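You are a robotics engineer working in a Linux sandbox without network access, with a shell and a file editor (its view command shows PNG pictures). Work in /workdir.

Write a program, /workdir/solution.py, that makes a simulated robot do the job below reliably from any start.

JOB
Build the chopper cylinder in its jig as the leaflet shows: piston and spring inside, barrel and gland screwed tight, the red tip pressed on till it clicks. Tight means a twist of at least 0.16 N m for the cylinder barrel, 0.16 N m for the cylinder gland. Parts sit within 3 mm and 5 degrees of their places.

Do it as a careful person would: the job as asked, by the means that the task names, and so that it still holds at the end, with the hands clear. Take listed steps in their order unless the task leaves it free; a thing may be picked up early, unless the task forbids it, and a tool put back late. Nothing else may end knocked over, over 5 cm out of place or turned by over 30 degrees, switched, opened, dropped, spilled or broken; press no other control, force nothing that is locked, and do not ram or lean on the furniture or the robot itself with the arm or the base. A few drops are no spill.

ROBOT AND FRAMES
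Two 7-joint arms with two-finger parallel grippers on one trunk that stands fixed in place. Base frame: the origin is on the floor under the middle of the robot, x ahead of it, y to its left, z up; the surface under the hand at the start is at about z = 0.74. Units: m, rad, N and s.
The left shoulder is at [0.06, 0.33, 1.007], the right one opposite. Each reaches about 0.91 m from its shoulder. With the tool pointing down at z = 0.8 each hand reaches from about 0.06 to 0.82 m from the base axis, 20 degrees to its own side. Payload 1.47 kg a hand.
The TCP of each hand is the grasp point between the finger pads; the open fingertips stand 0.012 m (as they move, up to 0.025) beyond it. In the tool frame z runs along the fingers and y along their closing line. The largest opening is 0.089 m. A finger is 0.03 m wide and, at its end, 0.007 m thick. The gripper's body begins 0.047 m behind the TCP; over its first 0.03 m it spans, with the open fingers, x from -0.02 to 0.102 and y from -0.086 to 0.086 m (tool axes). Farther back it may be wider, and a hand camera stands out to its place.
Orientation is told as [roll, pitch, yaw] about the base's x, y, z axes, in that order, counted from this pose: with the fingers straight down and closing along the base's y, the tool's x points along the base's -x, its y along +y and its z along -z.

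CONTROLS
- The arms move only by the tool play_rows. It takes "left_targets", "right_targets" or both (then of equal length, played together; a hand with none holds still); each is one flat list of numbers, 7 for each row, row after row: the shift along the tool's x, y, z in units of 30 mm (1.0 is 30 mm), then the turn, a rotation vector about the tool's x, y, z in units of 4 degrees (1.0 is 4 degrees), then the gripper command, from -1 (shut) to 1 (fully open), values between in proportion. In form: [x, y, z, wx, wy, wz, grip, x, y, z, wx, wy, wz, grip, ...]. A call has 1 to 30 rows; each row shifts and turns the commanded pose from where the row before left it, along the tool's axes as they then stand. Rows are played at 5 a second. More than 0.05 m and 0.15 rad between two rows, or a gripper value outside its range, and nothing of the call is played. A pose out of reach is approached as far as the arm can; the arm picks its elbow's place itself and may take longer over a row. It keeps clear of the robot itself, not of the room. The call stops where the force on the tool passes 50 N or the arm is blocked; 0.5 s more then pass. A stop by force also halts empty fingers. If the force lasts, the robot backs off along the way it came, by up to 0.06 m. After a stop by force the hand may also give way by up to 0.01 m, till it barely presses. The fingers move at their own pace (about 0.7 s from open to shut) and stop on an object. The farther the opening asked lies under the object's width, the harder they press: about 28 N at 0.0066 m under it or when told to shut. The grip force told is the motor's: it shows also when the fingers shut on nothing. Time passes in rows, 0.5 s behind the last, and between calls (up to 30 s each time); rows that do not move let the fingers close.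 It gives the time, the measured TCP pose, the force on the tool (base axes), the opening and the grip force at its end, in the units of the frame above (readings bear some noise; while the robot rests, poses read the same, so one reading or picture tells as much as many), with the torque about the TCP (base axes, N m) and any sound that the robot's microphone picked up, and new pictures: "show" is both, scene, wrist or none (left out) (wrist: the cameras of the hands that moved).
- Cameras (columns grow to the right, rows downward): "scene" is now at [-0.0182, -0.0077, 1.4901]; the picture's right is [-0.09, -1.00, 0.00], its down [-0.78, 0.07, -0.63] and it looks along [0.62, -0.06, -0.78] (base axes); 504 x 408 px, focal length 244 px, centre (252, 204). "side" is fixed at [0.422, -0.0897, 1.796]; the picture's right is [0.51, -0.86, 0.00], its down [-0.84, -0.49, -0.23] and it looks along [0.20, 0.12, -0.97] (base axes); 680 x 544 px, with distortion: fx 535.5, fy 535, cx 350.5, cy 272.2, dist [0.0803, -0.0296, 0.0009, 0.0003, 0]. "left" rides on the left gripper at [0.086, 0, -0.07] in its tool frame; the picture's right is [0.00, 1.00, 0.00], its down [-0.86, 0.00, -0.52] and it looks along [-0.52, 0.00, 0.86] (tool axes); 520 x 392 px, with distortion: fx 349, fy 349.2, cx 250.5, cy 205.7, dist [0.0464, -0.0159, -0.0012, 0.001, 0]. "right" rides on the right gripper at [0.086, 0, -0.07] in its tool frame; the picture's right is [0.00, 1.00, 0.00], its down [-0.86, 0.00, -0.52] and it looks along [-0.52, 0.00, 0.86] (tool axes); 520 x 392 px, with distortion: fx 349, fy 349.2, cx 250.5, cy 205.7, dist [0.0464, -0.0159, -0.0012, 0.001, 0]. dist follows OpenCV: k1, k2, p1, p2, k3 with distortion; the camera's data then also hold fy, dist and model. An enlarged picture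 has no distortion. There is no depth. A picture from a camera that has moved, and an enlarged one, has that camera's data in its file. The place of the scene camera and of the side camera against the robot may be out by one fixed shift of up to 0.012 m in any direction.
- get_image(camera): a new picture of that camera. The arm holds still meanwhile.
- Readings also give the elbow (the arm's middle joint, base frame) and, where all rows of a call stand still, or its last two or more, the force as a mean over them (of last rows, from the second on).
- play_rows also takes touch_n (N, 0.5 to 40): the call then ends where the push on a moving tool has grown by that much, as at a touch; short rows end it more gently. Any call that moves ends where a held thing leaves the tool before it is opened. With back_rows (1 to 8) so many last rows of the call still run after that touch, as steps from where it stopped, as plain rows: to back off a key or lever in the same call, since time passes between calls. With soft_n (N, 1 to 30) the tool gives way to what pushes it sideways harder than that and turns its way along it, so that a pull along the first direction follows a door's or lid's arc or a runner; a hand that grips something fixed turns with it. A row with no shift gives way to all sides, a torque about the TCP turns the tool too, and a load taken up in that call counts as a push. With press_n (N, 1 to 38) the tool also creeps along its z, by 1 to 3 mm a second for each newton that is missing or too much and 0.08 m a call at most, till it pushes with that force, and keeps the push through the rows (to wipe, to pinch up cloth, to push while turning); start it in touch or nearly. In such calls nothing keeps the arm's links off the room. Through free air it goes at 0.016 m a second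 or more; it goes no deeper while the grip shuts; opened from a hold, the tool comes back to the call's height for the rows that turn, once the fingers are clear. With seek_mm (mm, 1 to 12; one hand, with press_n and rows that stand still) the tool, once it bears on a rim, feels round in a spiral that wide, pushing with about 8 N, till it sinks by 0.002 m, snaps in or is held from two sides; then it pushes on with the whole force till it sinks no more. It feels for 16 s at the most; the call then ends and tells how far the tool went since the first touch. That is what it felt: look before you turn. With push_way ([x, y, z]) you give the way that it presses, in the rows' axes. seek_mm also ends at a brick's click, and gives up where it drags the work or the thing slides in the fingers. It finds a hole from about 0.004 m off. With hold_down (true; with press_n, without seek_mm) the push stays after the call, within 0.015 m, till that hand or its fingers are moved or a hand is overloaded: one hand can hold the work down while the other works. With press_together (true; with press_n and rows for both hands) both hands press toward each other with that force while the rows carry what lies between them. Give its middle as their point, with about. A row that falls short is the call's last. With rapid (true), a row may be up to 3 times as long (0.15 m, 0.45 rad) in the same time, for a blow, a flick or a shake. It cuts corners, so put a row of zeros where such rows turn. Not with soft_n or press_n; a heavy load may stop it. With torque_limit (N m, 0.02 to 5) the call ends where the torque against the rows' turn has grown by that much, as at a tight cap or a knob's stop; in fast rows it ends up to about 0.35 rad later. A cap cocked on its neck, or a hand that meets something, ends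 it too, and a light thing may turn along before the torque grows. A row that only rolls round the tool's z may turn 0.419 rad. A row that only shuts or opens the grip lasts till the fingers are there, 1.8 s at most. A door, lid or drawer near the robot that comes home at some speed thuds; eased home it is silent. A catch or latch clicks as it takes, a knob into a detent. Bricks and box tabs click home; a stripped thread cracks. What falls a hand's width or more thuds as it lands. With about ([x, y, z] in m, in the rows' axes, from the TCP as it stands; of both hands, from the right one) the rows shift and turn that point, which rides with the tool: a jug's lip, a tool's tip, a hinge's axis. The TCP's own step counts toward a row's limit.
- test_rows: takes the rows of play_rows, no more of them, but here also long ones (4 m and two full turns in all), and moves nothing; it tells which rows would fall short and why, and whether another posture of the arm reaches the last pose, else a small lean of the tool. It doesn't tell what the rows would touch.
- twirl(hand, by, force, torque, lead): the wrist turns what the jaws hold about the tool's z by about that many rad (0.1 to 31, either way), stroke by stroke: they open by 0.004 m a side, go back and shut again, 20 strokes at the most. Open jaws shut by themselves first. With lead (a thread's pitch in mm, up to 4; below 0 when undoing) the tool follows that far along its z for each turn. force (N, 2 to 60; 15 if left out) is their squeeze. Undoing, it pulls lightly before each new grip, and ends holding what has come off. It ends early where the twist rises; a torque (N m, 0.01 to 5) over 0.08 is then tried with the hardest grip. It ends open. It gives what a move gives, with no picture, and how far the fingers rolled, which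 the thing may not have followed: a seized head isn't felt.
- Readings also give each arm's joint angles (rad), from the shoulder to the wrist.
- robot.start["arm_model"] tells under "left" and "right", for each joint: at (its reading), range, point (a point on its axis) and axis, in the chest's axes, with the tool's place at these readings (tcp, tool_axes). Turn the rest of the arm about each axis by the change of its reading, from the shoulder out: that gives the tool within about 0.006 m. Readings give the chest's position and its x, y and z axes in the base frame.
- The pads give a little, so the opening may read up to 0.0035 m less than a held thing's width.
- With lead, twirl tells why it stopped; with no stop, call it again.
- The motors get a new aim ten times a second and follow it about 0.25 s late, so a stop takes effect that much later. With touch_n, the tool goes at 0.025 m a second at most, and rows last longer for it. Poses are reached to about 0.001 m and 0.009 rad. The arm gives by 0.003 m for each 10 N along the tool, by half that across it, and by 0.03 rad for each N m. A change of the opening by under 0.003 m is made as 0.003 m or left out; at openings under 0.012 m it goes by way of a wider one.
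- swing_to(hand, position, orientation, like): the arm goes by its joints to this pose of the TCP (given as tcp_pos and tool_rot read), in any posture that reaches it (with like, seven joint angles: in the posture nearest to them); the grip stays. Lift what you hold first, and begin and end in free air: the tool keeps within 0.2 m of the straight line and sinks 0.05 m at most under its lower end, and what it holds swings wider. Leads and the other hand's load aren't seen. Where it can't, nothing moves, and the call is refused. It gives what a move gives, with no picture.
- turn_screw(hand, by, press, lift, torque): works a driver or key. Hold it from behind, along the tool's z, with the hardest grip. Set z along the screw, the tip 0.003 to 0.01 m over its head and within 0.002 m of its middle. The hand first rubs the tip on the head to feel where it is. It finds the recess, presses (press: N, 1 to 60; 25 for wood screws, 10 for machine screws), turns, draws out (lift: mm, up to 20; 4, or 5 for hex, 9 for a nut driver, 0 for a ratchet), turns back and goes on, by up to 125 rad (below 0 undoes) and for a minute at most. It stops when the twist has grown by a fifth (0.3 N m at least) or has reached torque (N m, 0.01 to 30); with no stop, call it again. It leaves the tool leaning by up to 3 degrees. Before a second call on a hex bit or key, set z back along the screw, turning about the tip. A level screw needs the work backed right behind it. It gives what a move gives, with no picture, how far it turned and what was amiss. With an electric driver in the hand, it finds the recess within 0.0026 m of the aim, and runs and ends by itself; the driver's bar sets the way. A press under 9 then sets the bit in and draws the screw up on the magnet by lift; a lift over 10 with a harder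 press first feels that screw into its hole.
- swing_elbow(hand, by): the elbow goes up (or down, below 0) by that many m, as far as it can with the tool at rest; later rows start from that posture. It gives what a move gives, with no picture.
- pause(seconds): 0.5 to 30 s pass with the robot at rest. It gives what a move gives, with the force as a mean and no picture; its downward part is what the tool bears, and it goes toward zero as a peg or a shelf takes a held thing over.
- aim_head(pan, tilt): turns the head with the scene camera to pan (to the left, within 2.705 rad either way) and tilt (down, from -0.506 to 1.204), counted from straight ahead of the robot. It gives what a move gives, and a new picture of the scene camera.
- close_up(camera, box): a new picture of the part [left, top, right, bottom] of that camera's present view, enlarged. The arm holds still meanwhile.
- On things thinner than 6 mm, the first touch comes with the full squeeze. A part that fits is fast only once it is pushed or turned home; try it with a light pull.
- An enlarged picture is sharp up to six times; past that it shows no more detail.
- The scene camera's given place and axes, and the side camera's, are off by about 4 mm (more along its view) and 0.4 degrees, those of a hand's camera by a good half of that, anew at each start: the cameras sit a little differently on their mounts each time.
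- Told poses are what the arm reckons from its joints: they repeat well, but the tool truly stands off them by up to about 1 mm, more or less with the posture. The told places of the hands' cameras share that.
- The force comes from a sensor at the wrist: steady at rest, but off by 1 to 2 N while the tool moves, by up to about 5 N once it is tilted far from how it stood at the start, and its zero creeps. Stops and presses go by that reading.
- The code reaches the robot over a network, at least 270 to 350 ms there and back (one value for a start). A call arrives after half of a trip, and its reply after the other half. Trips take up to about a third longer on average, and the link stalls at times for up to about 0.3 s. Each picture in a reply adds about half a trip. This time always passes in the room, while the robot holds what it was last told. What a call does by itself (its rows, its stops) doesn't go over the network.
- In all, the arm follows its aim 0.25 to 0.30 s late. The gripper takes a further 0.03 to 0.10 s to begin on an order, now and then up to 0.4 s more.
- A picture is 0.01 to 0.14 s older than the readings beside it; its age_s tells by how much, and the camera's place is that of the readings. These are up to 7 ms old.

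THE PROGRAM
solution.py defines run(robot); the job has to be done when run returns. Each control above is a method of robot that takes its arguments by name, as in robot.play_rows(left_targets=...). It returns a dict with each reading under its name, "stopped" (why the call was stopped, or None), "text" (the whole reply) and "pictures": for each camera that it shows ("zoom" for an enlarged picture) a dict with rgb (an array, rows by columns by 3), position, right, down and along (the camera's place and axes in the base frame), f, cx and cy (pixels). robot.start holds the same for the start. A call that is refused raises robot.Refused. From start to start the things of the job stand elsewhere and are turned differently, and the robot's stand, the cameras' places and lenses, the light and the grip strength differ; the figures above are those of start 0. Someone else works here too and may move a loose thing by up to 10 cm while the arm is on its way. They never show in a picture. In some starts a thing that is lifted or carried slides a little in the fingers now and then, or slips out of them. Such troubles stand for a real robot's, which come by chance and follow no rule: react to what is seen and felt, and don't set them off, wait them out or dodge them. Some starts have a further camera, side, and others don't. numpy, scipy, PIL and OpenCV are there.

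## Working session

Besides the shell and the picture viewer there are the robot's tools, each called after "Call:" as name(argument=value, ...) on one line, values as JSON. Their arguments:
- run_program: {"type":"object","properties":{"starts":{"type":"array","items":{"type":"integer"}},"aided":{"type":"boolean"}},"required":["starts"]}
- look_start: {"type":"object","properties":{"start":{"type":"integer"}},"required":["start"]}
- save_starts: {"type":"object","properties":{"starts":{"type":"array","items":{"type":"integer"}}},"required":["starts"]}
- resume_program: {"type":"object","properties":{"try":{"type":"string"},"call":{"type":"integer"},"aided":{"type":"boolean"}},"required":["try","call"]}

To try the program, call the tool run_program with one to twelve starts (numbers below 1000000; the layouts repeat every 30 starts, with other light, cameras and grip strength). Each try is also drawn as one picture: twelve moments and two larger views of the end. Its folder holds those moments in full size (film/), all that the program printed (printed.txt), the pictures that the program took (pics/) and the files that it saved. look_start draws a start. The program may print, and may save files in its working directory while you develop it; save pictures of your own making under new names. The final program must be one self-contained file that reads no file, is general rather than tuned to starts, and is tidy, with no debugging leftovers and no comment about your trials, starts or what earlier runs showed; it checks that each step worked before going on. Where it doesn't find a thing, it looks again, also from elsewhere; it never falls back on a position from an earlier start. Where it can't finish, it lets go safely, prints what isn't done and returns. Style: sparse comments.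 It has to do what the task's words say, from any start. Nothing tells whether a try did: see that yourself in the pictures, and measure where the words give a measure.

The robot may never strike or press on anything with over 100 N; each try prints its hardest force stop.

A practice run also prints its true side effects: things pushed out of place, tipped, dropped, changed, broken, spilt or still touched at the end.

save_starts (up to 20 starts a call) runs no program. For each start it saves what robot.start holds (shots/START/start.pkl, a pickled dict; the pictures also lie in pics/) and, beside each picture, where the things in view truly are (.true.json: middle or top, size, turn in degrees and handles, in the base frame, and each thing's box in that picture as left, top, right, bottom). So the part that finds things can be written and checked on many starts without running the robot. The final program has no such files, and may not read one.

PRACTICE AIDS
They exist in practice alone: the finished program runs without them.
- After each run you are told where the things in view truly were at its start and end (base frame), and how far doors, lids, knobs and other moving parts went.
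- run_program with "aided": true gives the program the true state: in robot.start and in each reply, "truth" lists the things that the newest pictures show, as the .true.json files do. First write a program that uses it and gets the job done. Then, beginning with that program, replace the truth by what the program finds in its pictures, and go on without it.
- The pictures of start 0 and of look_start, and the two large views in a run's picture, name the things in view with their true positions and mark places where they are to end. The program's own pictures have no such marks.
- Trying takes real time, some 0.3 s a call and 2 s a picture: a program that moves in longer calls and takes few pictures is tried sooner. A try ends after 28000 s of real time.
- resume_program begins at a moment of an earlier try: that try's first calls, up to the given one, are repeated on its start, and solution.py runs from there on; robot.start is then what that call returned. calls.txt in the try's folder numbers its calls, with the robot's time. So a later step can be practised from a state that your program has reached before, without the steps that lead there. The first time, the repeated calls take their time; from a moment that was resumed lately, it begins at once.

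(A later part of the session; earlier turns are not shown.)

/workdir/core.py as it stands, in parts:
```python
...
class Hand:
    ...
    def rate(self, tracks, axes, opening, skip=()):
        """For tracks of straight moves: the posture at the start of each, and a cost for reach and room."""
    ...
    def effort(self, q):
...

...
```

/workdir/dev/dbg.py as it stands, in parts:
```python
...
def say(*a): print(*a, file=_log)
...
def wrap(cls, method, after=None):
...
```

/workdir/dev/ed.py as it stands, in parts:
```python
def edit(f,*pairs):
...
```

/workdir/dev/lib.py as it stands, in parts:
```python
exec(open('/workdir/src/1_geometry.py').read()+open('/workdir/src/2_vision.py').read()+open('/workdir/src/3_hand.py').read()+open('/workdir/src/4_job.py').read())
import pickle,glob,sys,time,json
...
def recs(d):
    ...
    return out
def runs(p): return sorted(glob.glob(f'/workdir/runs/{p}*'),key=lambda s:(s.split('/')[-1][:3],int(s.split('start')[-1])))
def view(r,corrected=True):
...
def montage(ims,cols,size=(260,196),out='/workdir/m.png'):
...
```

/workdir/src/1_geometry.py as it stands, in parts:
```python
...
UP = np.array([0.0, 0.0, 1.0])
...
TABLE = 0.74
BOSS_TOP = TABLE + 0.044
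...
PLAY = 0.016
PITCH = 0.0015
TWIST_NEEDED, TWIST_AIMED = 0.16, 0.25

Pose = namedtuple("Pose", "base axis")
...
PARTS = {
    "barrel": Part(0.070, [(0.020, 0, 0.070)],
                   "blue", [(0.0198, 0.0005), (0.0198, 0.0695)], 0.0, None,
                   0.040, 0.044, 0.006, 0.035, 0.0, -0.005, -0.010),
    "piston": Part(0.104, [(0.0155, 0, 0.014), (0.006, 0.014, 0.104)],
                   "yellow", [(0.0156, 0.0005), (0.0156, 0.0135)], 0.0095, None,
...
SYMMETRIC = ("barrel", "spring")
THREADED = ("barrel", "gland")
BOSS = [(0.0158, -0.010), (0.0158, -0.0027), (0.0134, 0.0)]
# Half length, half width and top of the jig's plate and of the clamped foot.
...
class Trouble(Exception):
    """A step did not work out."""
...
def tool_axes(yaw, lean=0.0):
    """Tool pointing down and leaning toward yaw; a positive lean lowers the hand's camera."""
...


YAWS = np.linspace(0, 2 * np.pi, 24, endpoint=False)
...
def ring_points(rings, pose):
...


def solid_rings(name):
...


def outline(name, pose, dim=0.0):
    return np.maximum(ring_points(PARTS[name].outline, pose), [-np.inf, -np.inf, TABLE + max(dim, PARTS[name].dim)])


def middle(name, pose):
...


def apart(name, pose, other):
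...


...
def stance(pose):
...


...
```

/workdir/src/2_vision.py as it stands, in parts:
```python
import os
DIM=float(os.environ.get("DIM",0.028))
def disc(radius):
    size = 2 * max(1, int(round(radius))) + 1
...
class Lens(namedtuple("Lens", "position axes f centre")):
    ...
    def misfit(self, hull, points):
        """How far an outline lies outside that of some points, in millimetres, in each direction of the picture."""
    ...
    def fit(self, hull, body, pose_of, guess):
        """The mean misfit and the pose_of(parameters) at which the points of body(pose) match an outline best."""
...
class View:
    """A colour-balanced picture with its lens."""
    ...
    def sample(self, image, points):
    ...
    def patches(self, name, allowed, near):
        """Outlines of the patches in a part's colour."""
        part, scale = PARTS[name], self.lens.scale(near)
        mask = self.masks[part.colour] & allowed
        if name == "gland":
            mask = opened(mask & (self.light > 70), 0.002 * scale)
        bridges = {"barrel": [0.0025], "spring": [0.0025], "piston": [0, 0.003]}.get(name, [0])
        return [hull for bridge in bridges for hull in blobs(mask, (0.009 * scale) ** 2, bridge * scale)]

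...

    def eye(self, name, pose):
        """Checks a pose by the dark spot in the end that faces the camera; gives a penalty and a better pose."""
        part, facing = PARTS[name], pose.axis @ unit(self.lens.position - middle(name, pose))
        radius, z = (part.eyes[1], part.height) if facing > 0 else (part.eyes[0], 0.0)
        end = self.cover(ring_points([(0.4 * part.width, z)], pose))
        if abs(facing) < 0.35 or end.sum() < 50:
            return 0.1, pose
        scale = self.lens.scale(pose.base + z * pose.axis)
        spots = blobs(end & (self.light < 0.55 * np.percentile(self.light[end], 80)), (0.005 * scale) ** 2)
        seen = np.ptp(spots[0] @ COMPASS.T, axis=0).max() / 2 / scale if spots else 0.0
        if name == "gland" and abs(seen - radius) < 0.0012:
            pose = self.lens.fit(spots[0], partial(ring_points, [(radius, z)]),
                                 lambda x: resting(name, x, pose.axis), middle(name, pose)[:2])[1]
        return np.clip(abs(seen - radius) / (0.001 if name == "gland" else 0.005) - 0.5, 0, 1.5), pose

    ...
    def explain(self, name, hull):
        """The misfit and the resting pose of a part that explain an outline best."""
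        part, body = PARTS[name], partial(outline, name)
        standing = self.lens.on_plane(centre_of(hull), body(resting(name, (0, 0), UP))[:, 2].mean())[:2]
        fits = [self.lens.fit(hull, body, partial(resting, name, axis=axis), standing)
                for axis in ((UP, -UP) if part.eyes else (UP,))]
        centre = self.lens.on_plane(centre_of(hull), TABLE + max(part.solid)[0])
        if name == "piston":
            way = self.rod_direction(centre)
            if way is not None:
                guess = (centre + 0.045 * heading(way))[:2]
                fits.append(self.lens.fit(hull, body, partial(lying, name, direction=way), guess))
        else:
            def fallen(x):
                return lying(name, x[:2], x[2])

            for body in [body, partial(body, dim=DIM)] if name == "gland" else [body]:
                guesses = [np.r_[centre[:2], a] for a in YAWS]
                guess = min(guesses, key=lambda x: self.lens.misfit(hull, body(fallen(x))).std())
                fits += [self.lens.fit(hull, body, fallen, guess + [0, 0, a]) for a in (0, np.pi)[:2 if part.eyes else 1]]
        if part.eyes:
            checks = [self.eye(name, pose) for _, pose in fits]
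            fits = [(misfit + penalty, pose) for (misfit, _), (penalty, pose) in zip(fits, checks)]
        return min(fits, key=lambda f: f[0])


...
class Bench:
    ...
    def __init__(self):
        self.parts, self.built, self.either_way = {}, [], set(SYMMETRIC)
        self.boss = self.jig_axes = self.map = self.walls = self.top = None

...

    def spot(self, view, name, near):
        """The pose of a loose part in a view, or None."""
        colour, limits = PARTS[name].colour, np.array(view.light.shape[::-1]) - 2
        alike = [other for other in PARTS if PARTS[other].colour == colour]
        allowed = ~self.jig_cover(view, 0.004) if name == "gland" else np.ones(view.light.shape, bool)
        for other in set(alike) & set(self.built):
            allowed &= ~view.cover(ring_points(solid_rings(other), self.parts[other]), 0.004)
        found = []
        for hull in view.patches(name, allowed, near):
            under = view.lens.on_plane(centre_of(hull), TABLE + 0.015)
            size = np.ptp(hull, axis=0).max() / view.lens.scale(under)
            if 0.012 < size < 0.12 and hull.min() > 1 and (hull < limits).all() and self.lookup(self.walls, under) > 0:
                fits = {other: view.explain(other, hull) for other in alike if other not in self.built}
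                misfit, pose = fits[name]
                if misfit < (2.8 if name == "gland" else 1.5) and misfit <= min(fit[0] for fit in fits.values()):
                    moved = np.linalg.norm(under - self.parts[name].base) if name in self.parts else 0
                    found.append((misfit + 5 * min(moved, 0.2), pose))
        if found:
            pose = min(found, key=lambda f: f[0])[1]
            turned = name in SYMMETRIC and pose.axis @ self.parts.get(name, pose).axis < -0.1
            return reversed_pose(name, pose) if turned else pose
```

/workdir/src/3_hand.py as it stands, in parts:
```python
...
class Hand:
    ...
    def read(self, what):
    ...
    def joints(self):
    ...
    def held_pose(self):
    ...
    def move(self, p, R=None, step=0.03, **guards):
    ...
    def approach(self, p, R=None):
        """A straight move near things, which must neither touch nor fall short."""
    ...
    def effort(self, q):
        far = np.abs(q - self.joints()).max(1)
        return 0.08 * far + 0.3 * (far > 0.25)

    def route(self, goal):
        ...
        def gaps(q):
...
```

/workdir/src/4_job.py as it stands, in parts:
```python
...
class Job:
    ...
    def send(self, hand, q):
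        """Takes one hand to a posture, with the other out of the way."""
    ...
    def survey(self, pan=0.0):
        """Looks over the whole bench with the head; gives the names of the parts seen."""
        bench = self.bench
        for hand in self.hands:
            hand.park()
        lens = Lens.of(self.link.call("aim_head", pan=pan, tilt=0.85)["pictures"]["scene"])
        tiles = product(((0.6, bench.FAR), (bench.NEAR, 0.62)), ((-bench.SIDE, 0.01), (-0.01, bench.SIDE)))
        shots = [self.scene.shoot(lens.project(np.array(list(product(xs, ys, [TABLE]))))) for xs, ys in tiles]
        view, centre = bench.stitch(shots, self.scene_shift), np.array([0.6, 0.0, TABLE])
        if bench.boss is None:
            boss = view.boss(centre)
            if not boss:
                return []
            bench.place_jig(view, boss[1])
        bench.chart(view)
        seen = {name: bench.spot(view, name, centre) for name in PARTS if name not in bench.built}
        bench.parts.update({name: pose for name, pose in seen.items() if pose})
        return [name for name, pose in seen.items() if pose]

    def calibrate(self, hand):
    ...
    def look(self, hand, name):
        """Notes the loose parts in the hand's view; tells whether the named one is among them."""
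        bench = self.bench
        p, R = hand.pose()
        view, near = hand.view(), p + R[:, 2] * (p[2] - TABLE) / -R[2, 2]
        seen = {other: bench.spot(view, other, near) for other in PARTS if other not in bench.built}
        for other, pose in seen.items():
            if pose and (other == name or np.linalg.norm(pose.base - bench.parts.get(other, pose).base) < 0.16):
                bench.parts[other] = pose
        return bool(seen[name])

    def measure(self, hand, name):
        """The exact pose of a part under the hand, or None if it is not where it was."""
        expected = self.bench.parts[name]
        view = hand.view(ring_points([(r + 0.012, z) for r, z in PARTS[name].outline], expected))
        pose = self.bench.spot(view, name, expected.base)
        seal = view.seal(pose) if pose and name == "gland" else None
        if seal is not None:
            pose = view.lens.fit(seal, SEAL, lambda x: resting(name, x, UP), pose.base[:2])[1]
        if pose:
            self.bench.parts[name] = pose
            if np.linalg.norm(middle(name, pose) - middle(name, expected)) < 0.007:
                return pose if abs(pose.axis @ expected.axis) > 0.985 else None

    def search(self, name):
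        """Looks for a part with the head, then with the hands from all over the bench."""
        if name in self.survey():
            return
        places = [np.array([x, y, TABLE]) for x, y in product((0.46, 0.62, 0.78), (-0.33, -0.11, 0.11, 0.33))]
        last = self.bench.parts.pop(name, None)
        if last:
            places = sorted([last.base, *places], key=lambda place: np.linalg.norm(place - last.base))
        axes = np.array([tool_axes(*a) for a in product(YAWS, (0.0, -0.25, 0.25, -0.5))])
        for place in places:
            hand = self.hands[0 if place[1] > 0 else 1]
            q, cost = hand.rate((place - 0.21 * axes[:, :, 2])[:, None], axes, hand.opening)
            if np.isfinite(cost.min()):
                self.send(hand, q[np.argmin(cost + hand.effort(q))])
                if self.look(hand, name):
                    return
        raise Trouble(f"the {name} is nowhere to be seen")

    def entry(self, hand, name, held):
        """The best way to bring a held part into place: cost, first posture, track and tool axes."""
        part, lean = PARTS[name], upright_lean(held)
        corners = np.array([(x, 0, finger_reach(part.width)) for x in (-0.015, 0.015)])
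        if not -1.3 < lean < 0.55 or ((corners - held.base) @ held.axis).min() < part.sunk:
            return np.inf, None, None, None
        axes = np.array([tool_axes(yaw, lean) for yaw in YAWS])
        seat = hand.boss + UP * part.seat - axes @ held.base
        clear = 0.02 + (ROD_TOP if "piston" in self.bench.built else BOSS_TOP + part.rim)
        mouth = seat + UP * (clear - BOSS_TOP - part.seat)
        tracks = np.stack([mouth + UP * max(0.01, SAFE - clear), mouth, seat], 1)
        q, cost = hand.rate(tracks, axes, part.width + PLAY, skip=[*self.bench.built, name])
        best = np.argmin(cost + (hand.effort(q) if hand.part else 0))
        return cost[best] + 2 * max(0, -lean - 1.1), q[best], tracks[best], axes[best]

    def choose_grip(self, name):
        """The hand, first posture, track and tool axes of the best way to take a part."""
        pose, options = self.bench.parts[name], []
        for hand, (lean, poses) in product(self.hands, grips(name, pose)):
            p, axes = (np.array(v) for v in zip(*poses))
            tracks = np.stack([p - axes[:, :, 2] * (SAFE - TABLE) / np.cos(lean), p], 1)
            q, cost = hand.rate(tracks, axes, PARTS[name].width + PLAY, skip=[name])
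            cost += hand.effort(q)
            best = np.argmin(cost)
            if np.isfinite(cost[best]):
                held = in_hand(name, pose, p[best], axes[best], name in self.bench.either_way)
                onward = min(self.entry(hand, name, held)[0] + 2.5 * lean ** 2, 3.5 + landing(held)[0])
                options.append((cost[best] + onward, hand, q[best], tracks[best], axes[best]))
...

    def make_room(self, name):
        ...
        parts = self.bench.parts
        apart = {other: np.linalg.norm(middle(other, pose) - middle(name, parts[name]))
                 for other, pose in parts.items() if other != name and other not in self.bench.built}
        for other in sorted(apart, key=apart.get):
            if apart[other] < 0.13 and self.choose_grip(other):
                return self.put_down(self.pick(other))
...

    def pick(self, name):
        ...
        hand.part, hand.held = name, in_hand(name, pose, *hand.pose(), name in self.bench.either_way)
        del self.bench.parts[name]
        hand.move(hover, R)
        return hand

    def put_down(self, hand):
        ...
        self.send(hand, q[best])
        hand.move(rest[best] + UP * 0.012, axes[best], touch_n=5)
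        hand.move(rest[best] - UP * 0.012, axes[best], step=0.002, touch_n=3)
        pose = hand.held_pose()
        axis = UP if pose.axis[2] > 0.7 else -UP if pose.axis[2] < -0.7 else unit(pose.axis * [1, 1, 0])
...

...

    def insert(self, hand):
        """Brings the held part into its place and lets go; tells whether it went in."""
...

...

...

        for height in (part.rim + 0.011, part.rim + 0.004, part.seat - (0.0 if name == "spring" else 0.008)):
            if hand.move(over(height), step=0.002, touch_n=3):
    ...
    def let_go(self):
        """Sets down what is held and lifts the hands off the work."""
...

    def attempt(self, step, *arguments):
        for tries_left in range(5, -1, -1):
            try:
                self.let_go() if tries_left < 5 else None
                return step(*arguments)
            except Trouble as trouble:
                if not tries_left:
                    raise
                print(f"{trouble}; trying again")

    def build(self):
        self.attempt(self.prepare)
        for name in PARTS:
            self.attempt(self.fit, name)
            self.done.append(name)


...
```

```bash
cd /workdir; cat > /tmp/e.py <<'E'
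exec(open('dev/ed.py').read())
edit('1_geometry.py',
('''def outline(name, pose, dim=0.0):
    return np.maximum(ring_points(PARTS[name].outline, pose), [-np.inf, -np.inf, TABLE + max(dim, PARTS[name].dim)])
''','''def outline(name, dim, pose):
    return np.maximum(ring_points(PARTS[name].outline, pose), [-np.inf, -np.inf, TABLE + dim])
'''))
edit('2_vision.py',
('import os\nDIM=float(os.environ.get("DIM",0.028))\n',''),
('part, body = PARTS[name], partial(outline, name)','part, body = PARTS[name], partial(outline, name, PARTS[name].dim)'),
('''            for body in [body, partial(body, dim=DIM)] if name == "gland" else [body]:
                guesses = [np.r_[centre[:2], a] for a in YAWS]
                guess = min(guesses, key=lambda x: self.lens.misfit(hull, body(fallen(x))).std())
                fits += [self.lens.fit(hull, body, fallen, guess + [0, 0, a]) for a in (0, np.pi)[:2 if part.eyes else 1]]
''','''            guesses, ends = [np.r_[centre[:2], a] for a in YAWS], (0, np.pi) if part.eyes else (0,)
            for body in [partial(outline, name, dim) for dim in ((0.0, 0.026) if name == "gland" else (0.0,))]:
                guess = min(guesses, key=lambda x: self.lens.misfit(hull, body(fallen(x))).std())
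                fits += [self.lens.fit(hull, body, fallen, guess + [0, 0, end]) for end in ends]
'''),
('''        if abs(facing) < 0.35 or end.sum() < 50:
            return 0.1, pose
''','''        if abs(facing) < 0.35 or end.sum() < 50 or (name, stance(pose)) == ("tip", "lying"):
            return 0.1, pose
'''),
('''    def spot(self''','''    def note(self, name, pose, close=False):
        """Keeps a sighting; one from afar does not overrule a close one at the same place."""
        if close:
            self.close[name] = pose
        agrees = name in self.close and apart(name, pose, self.close[name]) < 0.008
        self.parts[name] = self.close[name] if agrees else pose

    def spot(self'''),
('self.parts, self.built, self.either_way = {}, [], set(SYMMETRIC)','self.parts, self.close, self.built, self.either_way = {}, {}, [], set(SYMMETRIC)\n        self.setbacks = 0'),
)
edit('3_hand.py',
('''        far = np.abs(q - self.joints()).max(1)
        return 0.08 * far + 0.3 * (far > 0.25)
''','''        """A cost for going to each posture; after setbacks it is blurred, so that other ways get tried."""
        far = np.abs(q - self.joints()).max(1)
        return 0.08 * far + 0.3 * (far > 0.25) + 0.3 * self.bench.setbacks * np.cos(7 * self.bench.setbacks * q.sum(1))
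'''))
edit('4_job.py',
('''        bench.parts.update({name: pose for name, pose in seen.items() if pose})
        return [name for name, pose in seen.items() if pose]
''','''        seen = {name: pose for name, pose in seen.items() if pose}
        for name, pose in seen.items():
            bench.note(name, pose)
        return list(seen)
'''),
('''            if pose and (other == name or np.linalg.norm(pose.base - bench.parts.get(other, pose).base) < 0.16):
                bench.parts[other] = pose
''','''            if pose and (other == name or apart(other, pose, bench.parts.get(other, pose)) < 0.16):
                bench.note(other, pose)
'''),
(('        view = hand.view(ring_points([(r + 0.012','    def search'),'''        rings = solid_rings(name) if stance(expected) == "lying" else PARTS[name].outline
        view = hand.view(ring_points([(r + 0.012, z) for r, z in rings], expected))
        pose = self.bench.spot(view, name, expected.base)
        if pose:
            self.bench.note(name, pose, close=True)
            if apart(name, pose, expected) < 0.007 and pose.axis @ expected.axis > 0.985:
                return pose

'''),
('''        apart = {other: np.linalg.norm(middle(other, pose) - middle(name, parts[name]))
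                 for other, pose in parts.items() if other != name and other not in self.bench.built}
        for other in sorted(apart, key=apart.get):
            if apart[other] < 0.13''','''        gaps = {other: np.linalg.norm(middle(other, pose) - middle(name, parts[name]))
                for other, pose in parts.items() if other != name and other not in self.bench.built}
        for other in sorted(gaps, key=gaps.get):
            if gaps[other] < 0.13'''),
('''        del self.bench.parts[name]
        hand.move(hover, R)''','''        del self.bench.parts[name], self.bench.close[name]
        hand.move(hover, R)'''),
('[0] + 2.5 * lean ** 2,','[0] + 2.5 * (lean + 0.05) ** 2,'),
('''        hand.move(rest[best] + UP * 0.012, axes[best], touch_n=5)
        hand.move(rest[best] - UP * 0.012, axes[best], step=0.002, touch_n=3)
''','''        hand.approach(rest[best] + UP * 0.024, axes[best])
        if not hand.move(rest[best] - UP * 0.012, axes[best], step=0.002, touch_n=3):
            raise Trouble(f"the {name} did not come down on the bench")
'''),
('''        for height in (part.rim + 0.011''','''        if name == "barrel":
            self.gauge(hand)
        for height in (part.rim + 0.011'''),
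('''    def insert(self, hand):''','''    def gauge(self, hand):
        """Feels the boss with the barrel's rim, to learn just how far the barrel stands out of the fingers."""
        R = hand.pose()[1]
        aside = hand.boss - R @ hand.held.base + 0.012 * R[:, 1]
        hand.approach(aside + UP * 0.016)
        if not hand.move(aside - UP * 0.009, step=0.002, touch_n=2):
            raise Trouble("the barrel does not meet the foot")
        error = hand.held_pose().base[2] - BOSS_TOP
        hand.held = hand.held._replace(base=hand.held.base - error * hand.held.axis)
        hand.move(hand.pose()[0] + UP * 0.011)

    def insert(self, hand):'''),
(('    def attempt(self','    def build'),'''    def attempt(self, step, *arguments):
        """Runs a step, and after trouble again from a safe state."""
        for setbacks in range(TRIES):
            try:
                self.bench.setbacks = setbacks
                if setbacks:
                    self.let_go()
                return step(*arguments)
            except Trouble as trouble:
                if setbacks == TRIES - 1:
                    raise
                print(f"Trying again: {trouble}.")

'''),
)
edit('1_geometry.py',('PITCH = 0.0015\n','PITCH = 0.0015\nTRIES = 8\n'))
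E
python3 /tmp/e.py; cd dev;  OMP_NUM_THREADS=1 python3 cls.py 014,015,016 gland,tip,barrel,spring | cut -c1-110
```

```text
014_start0 142 spring wide upright NONE
014_start2 38 barrel zoom lying -> lying [-2.54  0.24]  misfit 0.79 0.1s
014_start2 57 barrel wide upright -> upright [-1.82 -1.97]  misfit 0.61 0.0s
014_start2 144 spring wide upright NONE
014_start3 141 spring wide upright NONE
015_start8 41 barrel zoom lying NONE
015_start8 43 barrel wide lying NONE
015_start20 231 tip zoom upright -> upright [ 2.5  -0.31]  misfit 0.04 0.1s
015_start21 50 barrel wide lying NONE
016_start0 82 gland zoom lying NONE
016_start0 105 tip zoom inverted NONE
016_start4 78 gland zoom lying NONE
016_start4 80 gland zoom lying -> lying [-2.3  -0.98] angle -5 misfit 1.88 0.3s
016_start4 85 gland zoom lying -> lying [-2.52 -0.95] angle -4 misfit 0.96 0.3s
016_start4 140 gland zoom upright NONE
016_start11 81 gland zoom lying -> lying [-1.2  -6.47] angle 59 misfit 1.90 0.1s
016_start11 84 gland zoom lying NONE
016_start11 87 gland zoom lying -> inverted [-0.37 23.03] angle 0 misfit 1.50 0.7s
016_start11 93 tip wide upright -> upright [-0.25 -2.88]  misfit 0.14 0.0s
016_start11 96 tip zoom upright -> upright [-0.9  -3.59]  misfit 0.10 0.1s
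016_start11 146 gland zoom inverted -> inverted [-2.16 -2.98]  misfit 0.51 0.1s
('barrel', False, 'lying') 14 of 15 rms 1.67
('barrel', False, 'upright') 11 of 11 rms 1.18
('barrel', True, 'lying') 16 of 18 rms 1.44
('barrel', True, 'upright') 11 of 11 rms 1.55
('gland', False, 'inverted') 5 of 5 rms 2.25
('gland', False, 'lying') 11 of 15 rms 2.52
('gland', False, 'upright') 15 of 16 rms 1.29
('gland', True, 'inverted') 2 of 2 rms 1.83
('gland', True, 'lying') 6 of 6 rms 1.21
('gland', True, 'upright') 13 of 13 rms 1.3
('spring', False, 'upright') 11 of 11 rms 0.93
('spring', True, 'upright') 11 of 14 rms 1.06
('tip', False, 'inverted') 14 of 15 rms 0.81
('tip', False, 'lying') 10 of 10 rms 1.48
('tip', False, 'upright') 11 of 11 rms 1.68
('tip', True, 'inverted') 6 of 6 rms 0.86
('tip', True, 'lying') 4 of 4 rms 1.49
('tip', True, 'upright') 11 of 11 rms 1.39
```

```bash
cd /workdir/dev; cat > y11.py <<'E'
exec(open('lib.py').read())
ims=[]
for d,n,name in (('014_start0',142,'spring'),('014_start2',144,'spring'),('014_start3',141,'spring'),('015_start8',43,'barrel'),('015_start21',50,'barrel'),('016_start0',82,'gland')):
    r=[r for r in recs('/workdir/runs/'+d) if r['n']==n][0]; v=view(r); c=np.array(r['T'][name]['centre'])
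    im=r['rgb'].copy()
    for h in v.patches(name,True,c):
        cv2.polylines(im,[h.astype(np.int32)],True,(255,0,255),1); print(d,[round(v.explain(o,h)[0],2) for o in (name,'piston')])
    ims.append(im)
montage(ims,3,(520,392))
E
python3 y11.py
```

```text
014_start2 [np.float64(12.73), np.float64(8.89)]
015_start8 [np.float64(0.32), np.float64(16.42)]
015_start8 [np.float64(30.74), np.float64(49.65)]
015_start21 [np.float64(7.59), np.float64(14.72)]
016_start0 [np.float64(2.84), np.float64(2.76)]
016_start0 [np.float64(11.57), np.float64(7.97)]
```

View /workdir/m.png

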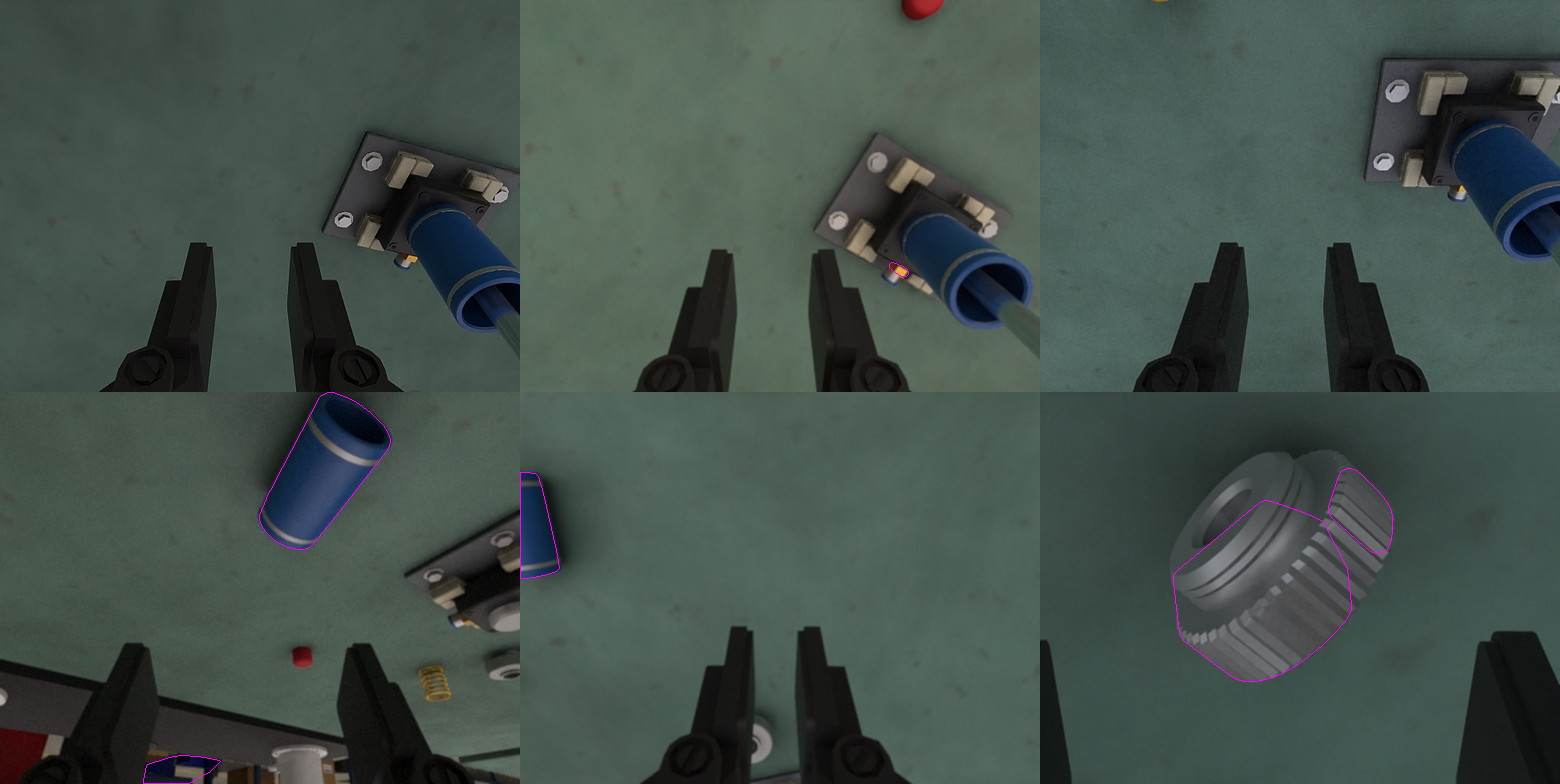

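```bash
cd /workdir; cat > /tmp/e.py <<'E'
exec(open('dev/ed.py').read())
edit('1_geometry.py',
('''BOSS = [''','''# Where each part shows once it is built in: radius, heights over the boss, and the least share in its colour.
SIGNS = {"barrel": (0.018, 0.020, 0.045, 0.7), "piston": (0.003, 0.104, 0.104, 0.7), "spring": (0.013, 0.041, 0.050, 0.15),
         "gland": (0.016, 0.074, 0.076, 0.5), "tip": (0.005, 0.108, 0.112, 0.7)}
BOSS = ['''))
edit('2_vision.py',
('''        bridges = {"barrel": [0.0025], "spring": [0.0025], "piston": [0, 0.003]}.get(name, [0])
''','''        bridges = [0.0025] if name in SYMMETRIC else [0.0, 0.003]
'''),
('''    def eye(self''','''    def share(self, name, boss):
        """How much of a part's colour shows on the far side of its place in the jig."""
        radius, low, high, _ = SIGNS[name]
        points = ring_points([(radius, z) for z in np.linspace(low, high, 10)], Pose(boss, UP))
        far = (points - boss)[:, :2] @ (boss - self.lens.position)[:2] > 0
        mask = ~self.masks["green"] if name == "piston" else self.masks[PARTS[name].colour]
        return self.sample(mask, points[far]).mean()

    def eye(self'''))
edit('4_job.py',
(('        axes = np.array([tool_axes(*a) for a in product(YAWS, (0.0, -0.25','    def entry'),'''        for place in places:
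            hand = self.face(place, 0.21, (0.0, -0.25, 0.25, -0.5))
            if hand and self.look(hand, name):
                return
        raise Trouble(f"the {name} is nowhere to be seen")

    def face(self, point, distance, leans):
        """Points the handier hand at a place and gives it, or None if neither gets there."""
        axes, options = np.array([tool_axes(*a) for a in product(YAWS, leans)]), []
        for hand in self.hands:
            q, cost = hand.rate((point - distance * axes[:, :, 2])[:, None], axes, hand.opening)
            cost += hand.effort(q)
            options.append((cost.min(), hand, q[np.argmin(cost)]))
        cost, hand, q = min(options, key=lambda option: option[0])
        if np.isfinite(cost):
            self.send(hand, q)
            return hand

    def in_place(self, name):
        """Looks into the jig and tells whether a part is there."""
        hand = self.face(self.bench.boss + UP * 0.06, 0.11, (0.0, 0.1, -0.1, -0.2))
        if not hand:
            raise Trouble("no hand can look into the jig")
        view = hand.view(ring_points([(0.035, 0.01), (0.02, 0.12)], Pose(hand.boss, UP)))
        return view.share(name, hand.boss) > SIGNS[name][3]

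'''))
E
python3 /tmp/e.py; cat > dev/signs_log.py <<'E'
_share = View.share
def _share2(self, name, boss):
    say('  shares', name, {n: round(float(_share(self, n, boss)), 2) for n in PARTS}); return _share(self, name, boss)
View.share = _share2
wrap(Job, 'in_place', lambda s, o, n: o)
for m in ('gauge', 'take_off', 'turn_over', 'make_room'): wrap(Job, m)
E
cat > dev/after.py <<'E'
_fit = Job.fit
def _fit2(self, name):
    _fit(self, name); self.in_place(name)
Job.fit = _fit2
E
./build.sh dev/dbg.py dev/inhand_log.py dev/signs_log.py dev/after.py; cd dev; python3 plan.py | cut -c1-60 | head -30
```

```text
1320 solution.py
0 right pick 1.0 18.0 entry 0.39 (np.float64(210.0), np.floa
1 left pick 308.0 24.0 entry 0.19 (np.float64(165.0), np.flo
4 left pick 227.0 18.0 entry 0.39 (np.float64(150.0), np.flo
5 left pick 126.0 18.0 entry 0.39 (np.float64(165.0), np.flo
6 left pick 188.0 24.0 entry 0.44 (np.float64(240.0), np.flo
7 left pick 59.0 24.0 entry 0.18 (np.float64(165.0), np.floa
8 left pick 218.0 18.0 entry 0.38 (np.float64(150.0), np.flo
9 left pick 246.0 18.0 entry 0.68 (np.float64(240.0), np.flo
10 left pick 201.0 18.0 entry 0.39 (np.float64(150.0), np.fl
11 right pick 117.0 18.0 entry 0.39 (np.float64(210.0), np.f
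12 right pick 72.0 37.0 entry 0.13 (np.float64(210.0), np.fl
13 right pick 39.0 24.0 entry 0.17 (np.float64(210.0), np.fl
14 left pick 329.0 24.0 entry 0.17 (np.float64(150.0), np.fl
15 left pick 215.0 24.0 entry 0.44 (np.float64(240.0), np.fl
16 left pick 222.0 18.0 entry 0.58 (np.float64(165.0), np.fl
17 right pick 283.0 18.0 entry 0.39 (np.float64(210.0), np.f
18 right pick 352.0 18.0 entry 0.49 (np.float64(195.0), np.f
19 right pick 52.0 18.0 entry 0.39 (np.float64(210.0), np.fl
20 right pick 204.0 -0.0 entry inf  0.3
21 left pick 184.0 18.0 entry 0.38 (np.float64(150.0), np.fl
22 left pick 232.0 18.0 entry 0.38 (np.float64(150.0), np.fl
23 right pick 329.0 18.0 entry 0.43 (np.float64(210.0), np.f
24 left pick 293.0 24.0 entry 0.18 (np.float64(150.0), np.fl
25 right pick 132.0 18.0 entry 0.39 (np.float64(210.0), np.f
26 left pick 347.0 18.0 entry 0.38 (np.float64(150.0), np.fl
27 left pick 250.0 24.0 entry 0.38 (np.float64(60.0), np.flo
28 right pick 332.0 24.0 entry 0.45 (np.float64(285.0), np.f
29 left pick 97.0 24.0 entry 0.19 (np.float64(165.0), np.flo
```

Call:
run_program(starts=[6,7,9,21], aided=true)

```text
start 6: the program ran to its end; ended at 744 s after 394 calls; force stops 0; side effects: none; picture: runs/017_start6/film.png
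truly, at the start (base frame, m): piston with rod middle [0.505, 0.075, 0.792], turned 47.0 degrees; return spring middle [0.596, 0.229, 0.758], turned -76.0 degrees; cylinder barrel middle [0.519, 0.01, 0.76], turned 8.0 degrees; cylinder gland middle [0.611, 0.157, 0.753], turned 173.0 degrees; rod tip middle [0.652, -0.049, 0.749], turned 133.0 degrees; cylinder foot middle [0.624, 0.05, 0.768], turned -90.0 degrees; leaflet middle [0.834, -0.029, 0.873], turned -82.0 degrees
truly, at the end (base frame, m): piston with rod middle [0.505, 0.075, 0.792], turned 47.0 degrees; return spring middle [0.596, 0.229, 0.758], turned -76.0 degrees; cylinder barrel middle [0.519, 0.01, 0.76], turned 8.0 degrees; cylinder gland middle [0.611, 0.157, 0.753], turned 173.0 degrees; rod tip middle [0.652, -0.049, 0.749], turned 133.0 degrees
Trying again: the barrel can't be pinned down.
Trying again: the barrel can't be pinned down.
Trying again: the barrel can't be pinned down.
Trying again: the barrel can't be pinned down.
Trying again: the barrel can't be pinned down.
Trying again: the barrel can't be pinned down.
Trying again: the barrel can't be pinned down.
Stopped: the barrel can't be pinned down. Not done: barrel, piston, spring, gland, tip.

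start 7: the program ran to its end; ended at 651 s after 295 calls; force stops 0; side effects: none; picture: runs/017_start7/film.png
truly, at the start (base frame, m): piston with rod middle [0.654, 0.331, 0.792], turned 171.0 degrees; return spring middle [0.673, 0.218, 0.758], turned -173.0 degrees; cylinder barrel middle [0.582, 0.095, 0.76], turned 59.0 degrees; cylinder gland middle [0.708, -0.186, 0.753], turned 172.0 degrees; rod tip middle [0.719, -0.029, 0.749], turned -180.0 degrees; cylinder foot middle [0.674, 0.1, 0.768], turned -90.0 degrees
truly, at the end (base frame, m): piston with rod middle [0.68, 0.099, 0.836], turned 171.0 degrees; return spring middle [0.68, 0.099, 0.816], turned 161.0 degrees; cylinder barrel middle [0.68, 0.1, 0.809], turned -134.0 degrees; cylinder gland middle [0.68, 0.1, 0.849], turned -90.0 degrees; rod tip middle [0.68, 0.099, 0.886], turned 180.0 degrees
The cylinder is built.

start 9: the program ran to its end; ended at 760 s after 347 calls; force stops 0; side effects: none; picture: runs/017_start9/film.png
truly, at the start (base frame, m): piston with rod middle [0.5, 0.047, 0.792], turned 127.0 degrees; return spring middle [0.722, -0.003, 0.758], turned -125.0 degrees; cylinder barrel middle [0.688, 0.19, 0.76], turned -114.0 degrees; cylinder gland middle [0.712, -0.121, 0.753], turned 44.0 degrees; rod tip middle [0.736, 0.1, 0.749], turned -124.0 degrees; cylinder foot middle [0.623, 0.05, 0.768], turned -90.0 degrees
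truly, at the end (base frame, m): piston with rod middle [0.63, 0.049, 0.836], turned 94.0 degrees; return spring middle [0.631, 0.048, 0.816], turned -139.0 degrees; cylinder barrel middle [0.63, 0.05, 0.809], turned -137.0 degrees; cylinder gland middle [0.63, 0.05, 0.849], turned 48.0 degrees; rod tip middle [0.631, 0.049, 0.886], turned -140.0 degrees
Trying again: the tip has not clicked home.
Trying again: the tip has not clicked home.
Trying again: the tip has not clicked home.
Trying again: the tip has not clicked home.
Trying again: the tip has not clicked home.
Trying again: the tip has not clicked home.
The cylinder is built.

start 21: the program ran to its end; ended at 896 s after 423 calls; force stops 0; side effects: none; picture: runs/017_start21/film.png
truly, at the start (base frame, m): piston with rod middle [0.635, 0.271, 0.792], turned -57.0 degrees; return spring middle [0.747, -0.16, 0.758], turned 133.0 degrees; cylinder barrel middle [0.576, 0.165, 0.76], turned -176.0 degrees; cylinder gland middle [0.63, -0.039, 0.753], turned 136.0 degrees; rod tip middle [0.522, -0.24, 0.749], turned -150.0 degrees; cylinder foot middle [0.723, -0.05, 0.768], turned -90.0 degrees
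truly, at the end (base frame, m): piston with rod middle [0.73, -0.05, 0.836], turned 26.0 degrees; return spring middle [0.73, -0.049, 0.816], turned 119.0 degrees; cylinder barrel middle [0.73, -0.05, 0.809], turned -84.0 degrees; cylinder gland middle [0.73, -0.05, 0.849], turned 145.0 degrees; rod tip middle [0.73, -0.05, 0.886], turned -133.0 degrees
Trying again: the barrel can't be pinned down.
Trying again: the barrel can't be pinned down.
Trying again: the barrel can't be pinned down.
Trying again: the barrel can't be pinned down.
Trying again: the barrel can't be pinned down.
Trying again: the tip has not clicked home.
The cylinder is built.
```

```bash
cd /workdir; python3 dev/sumlog.py 017 | cut -c1-1500; grep -h shares runs/017*/log.txt; grep -E '^[<!]' runs/017_start6/log.txt | sed -n 3,22p | cut -c1-170; echo;  grep -E '^[<!]' runs/017_start21/log.txt | sed -n 3,40p | cut -c1-170
```

```text
017_start6 search barrel; search barrel; ! pick: the barrel can't be pinned down; search barrel; search barrel; search barrel; search barrel; ! pick: the barrel can't be pinned down; search barrel; search barrel; search barrel; search barrel; ! pick: the barrel can't be pinned down; search barrel; search barrel; search barrel; ! pick: the barrel can't be pinned down; search barrel; search barrel; search barrel; search barrel; ! pick: the barrel can't be pinned down; search barrel; search barrel; search barrel; search barrel; search barrel; ! pick: the barrel can't be pinned down; search barrel; search barrel; search barrel; search barrel; ! pick: the barrel can't be pinned down; search barrel; search barrel; search barrel; search barrel; search barrel; ! pick: the barrel can't be pinned down
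017_start7 barrel left [-127.  150.    0.] strokes 8 peak 0.25; inhand gripped gland tilt 0 [-1.   5.2 -0.3]; inhand lifted gland tilt 1 [-1.7  4.6 -0.3]; inhand carried gland tilt 1 [-5.7  0.2 -0.6]; nudge gland; SEEK insert right  the right tool went since the first touch: [0.0002, -0.0006, -0.0072] | stopped in row 2 (right hand): it sank and bears again, or is held from two sides; the commanded ; inhand carried gland tilt 29 [-3.5 -0.7 -1. ]; gland left [-180.  150.    0.] strokes 8 peak 0.23; click; click :heard: snap @29
017_start9 barrel left [-127.  150.    0.] strokes 8 peak 0.29; gland left [-202.  150.    0.] strokes 8 peak 0.29; click; click :heard: snap @29; ! click: the tip has not clicked home; click; ! click: the tip has not clicked home; click; ! click: the tip has not clicked home; click; ! click: the tip has not clicked home; click; ! click: the tip has not clicked home; click; ! click: the tip has not clicked home; click
017_start21 MOVED? left barrel (0.1s) False true [0.576, 0.165, 0.76] tilt 90 yaw -176.0 err_mm [ 0.5 -0.   0. ] axis [; MOVED? left barrel (0.1s) False true [0.576, 0.165, 0.76] tilt 90 yaw -176.0 err_mm [0.8 0.2 0. ] axis [1. ; MOVED? left barrel (0.1s) False true [0.576, 0.165, 0.76] tilt 90 yaw -176.0 err_mm [ 0.9 -0.3  0. ] axis [; MOVED? left barrel (0.1s) False true [0.576, 0.165, 0.76] tilt 90 yaw -176.0 err_mm [0.9 0.  0. ] axis [1. ; ! pick: the barrel can't be pinned down; MOVED? left barrel (0.1s) False true [0.576, 0.165, 0.76] tilt 90 yaw -176.0 err_mm [ 0.9 -0.2  0. ] axis [; MOVED? left barrel (0.1s) False true [0.576, 0.165, 0.76] tilt 90 yaw -176.0 err_mm [0.7 0.2 0. ] axis [1. ; MOVED? left barrel (0.1s) False true [0.576, 0.165, 0.76] tilt 90 yaw -176.0 err_mm [ 0.9 -0.2  0. ] axis [; MOVED? left barrel (0.1s) False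 true [0.576, 0.165, 0.76] tilt 90 yaw -176.0 err_mm [0.7 0.3 0. ] axis [1. ; ! pick: the barrel can't be pinned down; MOVED? left barrel (0.1s) False true [0.576, 0.165, 0.76] tilt 90 yaw -176.0 err_mm [0.4 0.3 0. ] axis [1. ; MOVED? left barrel (0.1s) False true [0.576, 0.165, 0.76] tilt 90 yaw -176.0 err_mm [0.4 0.4 0. ] axis [1. ; MOVED? left barrel (0.1s) False true [0.576, 0.165, 0.76] tilt 90 yaw -176.0 err_mm [ 0.6 -0.1  0. ] axis [; MOVED? left barrel (0.1s) False true [0.576, 0.165, 0.76] tilt 90 yaw -176.0 err_mm [ 0.5 -0.1  0. ] axis [; ! pick: the barrel can't be pinned down; MOVED? left barrel (0.1s) False true [0.576, 0.165, 0.76]
  shares barrel {'barrel': 0.83, 'piston': 1.0, 'spring': 0.0, 'gland': 0.4, 'tip': 0.0}
  shares piston {'barrel': 0.11, 'piston': 1.0, 'spring': 0.0, 'gland': 0.28, 'tip': 0.0}
  shares spring {'barrel': 0.07, 'piston': 1.0, 'spring': 0.58, 'gland': 0.45, 'tip': 0.0}
  shares gland {'barrel': 0.0, 'piston': 1.0, 'spring': 0.0, 'gland': 1.0, 'tip': 0.0}
  shares tip {'barrel': 0.0, 'piston': 1.0, 'spring': 0.0, 'gland': 0.34, 'tip': 1.0}
  shares barrel {'barrel': 0.99, 'piston': 0.0, 'spring': 0.0, 'gland': 0.0, 'tip': 0.0}
  shares piston {'barrel': 0.6, 'piston': 1.0, 'spring': 0.0, 'gland': 0.29, 'tip': 0.0}
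  shares spring {'barrel': 0.3, 'piston': 1.0, 'spring': 0.53, 'gland': 0.35, 'tip': 0.0}
  shares gland {'barrel': 0.0, 'piston': 1.0, 'spring': 0.0, 'gland': 1.0, 'tip': 0.0}
  shares tip {'barrel': 0.0, 'piston': 1.0, 'spring': 0.0, 'gland': 0.44, 'tip': 1.0}
  shares barrel {'barrel': 1.0, 'piston': 0.0, 'spring': 0.0, 'gland': 0.0, 'tip': 0.0}
  shares piston {'barrel': 0.55, 'piston': 1.0, 'spring': 0.0, 'gland': 0.33, 'tip': 0.0}
  shares spring {'barrel': 0.13, 'piston': 1.0, 'spring': 0.61, 'gland': 0.15, 'tip': 0.0}
  shares gland {'barrel': 0.0, 'piston': 1.0, 'spring': 0.0, 'gland': 1.0, 'tip': 0.0}
  shares tip {'barrel': 0.0, 'piston': 1.0, 'spring': 0.0, 'gland': 0.46, 'tip': 1.0}
< calibrate right (0.7s) boss [0.6298 0.051  0.784 ] error [ 0.0289 -3.8833 -3.6552 -0.5739  0.9258  0.9414] foot [0.624, 0.05, 0.768]
< choose_grip barrel (0.6s) right yaw 187.0 lean 18.0 q [0.53 0.82 0.04 1.04 0.1  1.57 0.43]
< look right barrel (0.5s) True true [0.519, 0.01, 0.76] tilt 90 yaw 8.0 err_mm [0.3 1.3 0. ] axis [ 0.99  0.14 -0.  ]
< choose_grip barrel (0.5s) left yaw 8.0 lean 37.0 q [ 0.93  0.04 -0.03  2.35 -1.01  0.66 -1.3 ]
< look left barrel (0.6s) False true [0.519, 0.01, 0.76] tilt 90 yaw 8.0 err_mm [0.3 1.3 0. ] axis [ 0.99  0.14 -0.  ]
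< survey  (1.0s) ['barrel', 'piston', 'spring', 'gland', 'tip'][0.6298 0.051  0.784 ][0. 1. 0.]
< choose_grip barrel (0.6s) left yaw 187.0 lean 24.0 q [0.42 0.88 0.07 0.95 0.17 1.66 0.58]
< look left barrel (0.5s) True true [0.519, 0.01, 0.76] tilt 90 yaw 8.0 err_mm [0.8 0.6 0. ] axis [0.99 0.14 0.  ]
< choose_grip barrel (0.5s) left yaw 8.0 lean 37.0 q [ 0.93  0.05 -0.03  2.34 -1.01  0.66 -1.3 ]
< look left barrel (0.6s) True true [0.519, 0.01, 0.76] tilt 90 yaw 8.0 err_mm [-0.7  1.   0. ] axis [ 0.99  0.17 -0.  ]
< choose_grip barrel (0.5s) left yaw 190.0 lean 24.0 q [0.4  0.87 0.08 0.96 0.18 1.65 0.61]
< look left barrel (0.6s) True true [0.519, 0.01, 0.76] tilt 90 yaw 8.0 err_mm [0.7 0.6 0. ] axis [ 0.99  0.14 -0.  ]
< choose_grip barrel (0.5s) left yaw 8.0 lean 37.0 q [ 0.93  0.05 -0.03  2.34 -1.01  0.66 -1.3 ]
< look left barrel (0.5s) False true [0.519, 0.01, 0.76] tilt 90 yaw 8.0 err_mm [0.7 0.6 0. ] axis [ 0.99  0.14 -0.  ]
< survey  (1.0s) ['barrel', 'piston', 'spring', 'gland', 'tip'][0.6298 0.051  0.784 ][0. 1. 0.]
< choose_grip barrel (0.6s) left yaw 187.0 lean 24.0 q [0.42 0.88 0.07 0.95 0.17 1.66 0.58]
< look left barrel (0.8s) True true [0.519, 0.01, 0.76] tilt 90 yaw 8.0 err_mm [0.8 0.6 0. ] axis [ 0.99  0.14 -0.  ]
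< choose_grip barrel (0.5s) left yaw 8.0 lean 37.0 q [ 0.93  0.05 -0.03  2.34 -1.01  0.66 -1.3 ]
< look left barrel (0.6s) True true [0.519, 0.01, 0.76] tilt 90 yaw 8.0 err_mm [-1.1  1.   0. ] axis [ 0.99  0.16 -0.  ]
< choose_grip barrel (0.5s) left yaw 189.0 lean 24.0 q [0.4  0.87 0.08 0.96 0.18 1.65 0.61]

< calibrate right (0.7s) boss [ 0.7301 -0.0513  0.784 ] error [-1.3243  2.399   3.9488 -1.5316 -2.1474 -0.8002] foot [0.723, -0.05, 0.768]
< choose_grip barrel (0.7s) left yaw 184.0 lean 18.0 q [0.22 0.7  0.03 1.24 0.08 1.5  0.29]
< look left barrel (0.1s) True true [0.576, 0.165, 0.76] tilt 90 yaw -176.0 err_mm [ 0.5 -0.   0. ] axis [1.   0.08 0.  ]
< choose_grip barrel (0.8s) left yaw 185.0 lean 18.0 q [0.22 0.72 0.03 1.21 0.08 1.51 0.31]
< measure left barrel (0.1s) False true [0.576, 0.165, 0.76] tilt 90 yaw -176.0 err_mm [ 0.5 -0.   0. ] axis [1.   0.08 0.  ]
< choose_grip barrel (0.7s) left yaw 185.0 lean 18.0 q [0.22 0.72 0.03 1.21 0.08 1.51 0.31]
< look left barrel (0.1s) True true [0.576, 0.165, 0.76] tilt 90 yaw -176.0 err_mm [0.8 0.2 0. ] axis [1.   0.06 0.  ]
< choose_grip barrel (0.7s) left yaw 183.0 lean 18.0 q [0.23 0.72 0.03 1.2  0.08 1.52 0.29]
< measure left barrel (0.1s) False true [0.576, 0.165, 0.76] tilt 90 yaw -176.0 err_mm [0.8 0.2 0. ] axis [1.   0.06 0.  ]
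< choose_grip barrel (0.7s) left yaw 183.0 lean 18.0 q [0.23 0.72 0.03 1.2  0.08 1.52 0.29]
< look left barrel (0.3s) True true [0.576, 0.165, 0.76] tilt 90 yaw -176.0 err_mm [ 0.9 -0.3  0. ] axis [1.   0.09 0.  ]
< choose_grip barrel (0.7s) left yaw 185.0 lean 18.0 q [0.22 0.72 0.03 1.21 0.08 1.51 0.32]
< measure left barrel (0.1s) False true [0.576, 0.165, 0.76] tilt 90 yaw -176.0 err_mm [ 0.9 -0.3  0. ] axis [1.   0.09 0.  ]
< choose_grip barrel (0.7s) left yaw 185.0 lean 18.0 q [0.22 0.72 0.03 1.21 0.08 1.51 0.32]
< look left barrel (0.1s) True true [0.576, 0.165, 0.76] tilt 90 yaw -176.0 err_mm [0.9 0.  0. ] axis [1.   0.07 0.  ]
< choose_grip barrel (0.7s) left yaw 184.0 lean 18.0 q [0.22 0.72 0.03 1.2  0.08 1.52 0.3 ]
< measure left barrel (0.1s) False true [0.576, 0.165, 0.76] tilt 90 yaw -176.0 err_mm [0.9 0.  0. ] axis [1.   0.07 0.  ]
< choose_grip barrel (0.7s) left yaw 184.0 lean 18.0 q [0.22 0.72 0.03 1.2  0.08 1.52 0.3 ]
< look left barrel (0.1s) True true [0.576, 0.165, 0.76] tilt 90 yaw -176.0 err_mm [0.9 0.  0. ] axis [1.   0.07 0.  ]
! pick: the barrel can't be pinned down
< choose_grip barrel (0.7s) left yaw 184.0 lean 18.0 q [0.23 0.72 0.03 1.2  0.08 1.52 0.3 ]
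< look left barrel (0.1s) True true [0.576, 0.165, 0.76] tilt 90 yaw -176.0 err_mm [ 0.9 -0.2  0. ] axis [1.   0.08 0.  ]
< choose_grip barrel (0.7s) left yaw 185.0 lean 18.0 q [0.22 0.72 0.03 1.21 0.08 1.51 0.31]
< measure left barrel (0.1s) False true [0.576, 0.165, 0.76] tilt 90 yaw -176.0 err_mm [ 0.9 -0.2  0. ] axis [1.   0.08 0.  ]
< choose_grip barrel (0.8s) left yaw 185.0 lean 18.0 q [0.22 0.72 0.03 1.21 0.08 1.51 0.31]
< look left barrel (0.1s) True true [0.576, 0.165, 0.76] tilt 90 yaw -176.0 err_mm [0.7 0.2 0. ] axis [1.   0.06 0.  ]
< choose_grip barrel (0.7s) left yaw 184.0 lean 18.0 q [0.23 0.72 0.03 1.2  0.08 1.52 0.3 ]
< measure left barrel (0.1s) False true [0.576, 0.165, 0.76] tilt 90 yaw -176.0 err_mm [0.7 0.2 0. ] axis [1.   0.06 0.  ]
< choose_grip barrel (0.8s) left yaw 184.0 lean 18.0 q [0.23 0.72 0.03 1.2  0.08 1.52 0.3 ]
< look left barrel (0.1s) True true [0.576, 0.165, 0.76] tilt 90 yaw -176.0 err_mm [ 0.9 -0.2  0. ] axis [1.   0.08 0.  ]
< choose_grip barrel (0.7s) left yaw 185.0 lean 18.0 q [0.22 0.72 0.03 1.2  0.08 1.52 0.31]
< measure left barrel (0.1s) False true [0.576, 0.165, 0.76] tilt 90 yaw -176.0 err_mm [ 0.9 -0.2  0. ] axis [1.   0.08 0.  ]
< choose_grip barrel (0.8s) left yaw 185.0 lean 18.0 q [0.22 0.72 0.03 1.2  0.08 1.52 0.31]
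< look left barrel (0.1s) True true [0.576, 0.165, 0.76] tilt 90 yaw -176.0 err_mm [0.7 0.3 0. ] axis [1.   0.06 0.  ]
< choose_grip barrel (0.7s) left yaw 184.0 lean 18.0 q [0.23 0.72 0.03 1.2  0.08 1.52 0.3 ]
< measure left barrel (0.1s) False true [0.576, 0.165, 0.76] tilt 90 yaw -176.0 err_mm [0.7 0.3 0. ] axis [1.   0.06 0.  ]
< choose_grip barrel (0.7s) left yaw 184.0 lean 18.0 q [0.23 0.72 0.03 1.2  0.08 1.52 0.3 ]
< look left barrel (0.1s) True true [0.576, 0.165, 0.76] tilt 90 yaw -176.0 err_mm [ 0.7 -0.1  0. ] axis [1.   0.08 0.  ]
```

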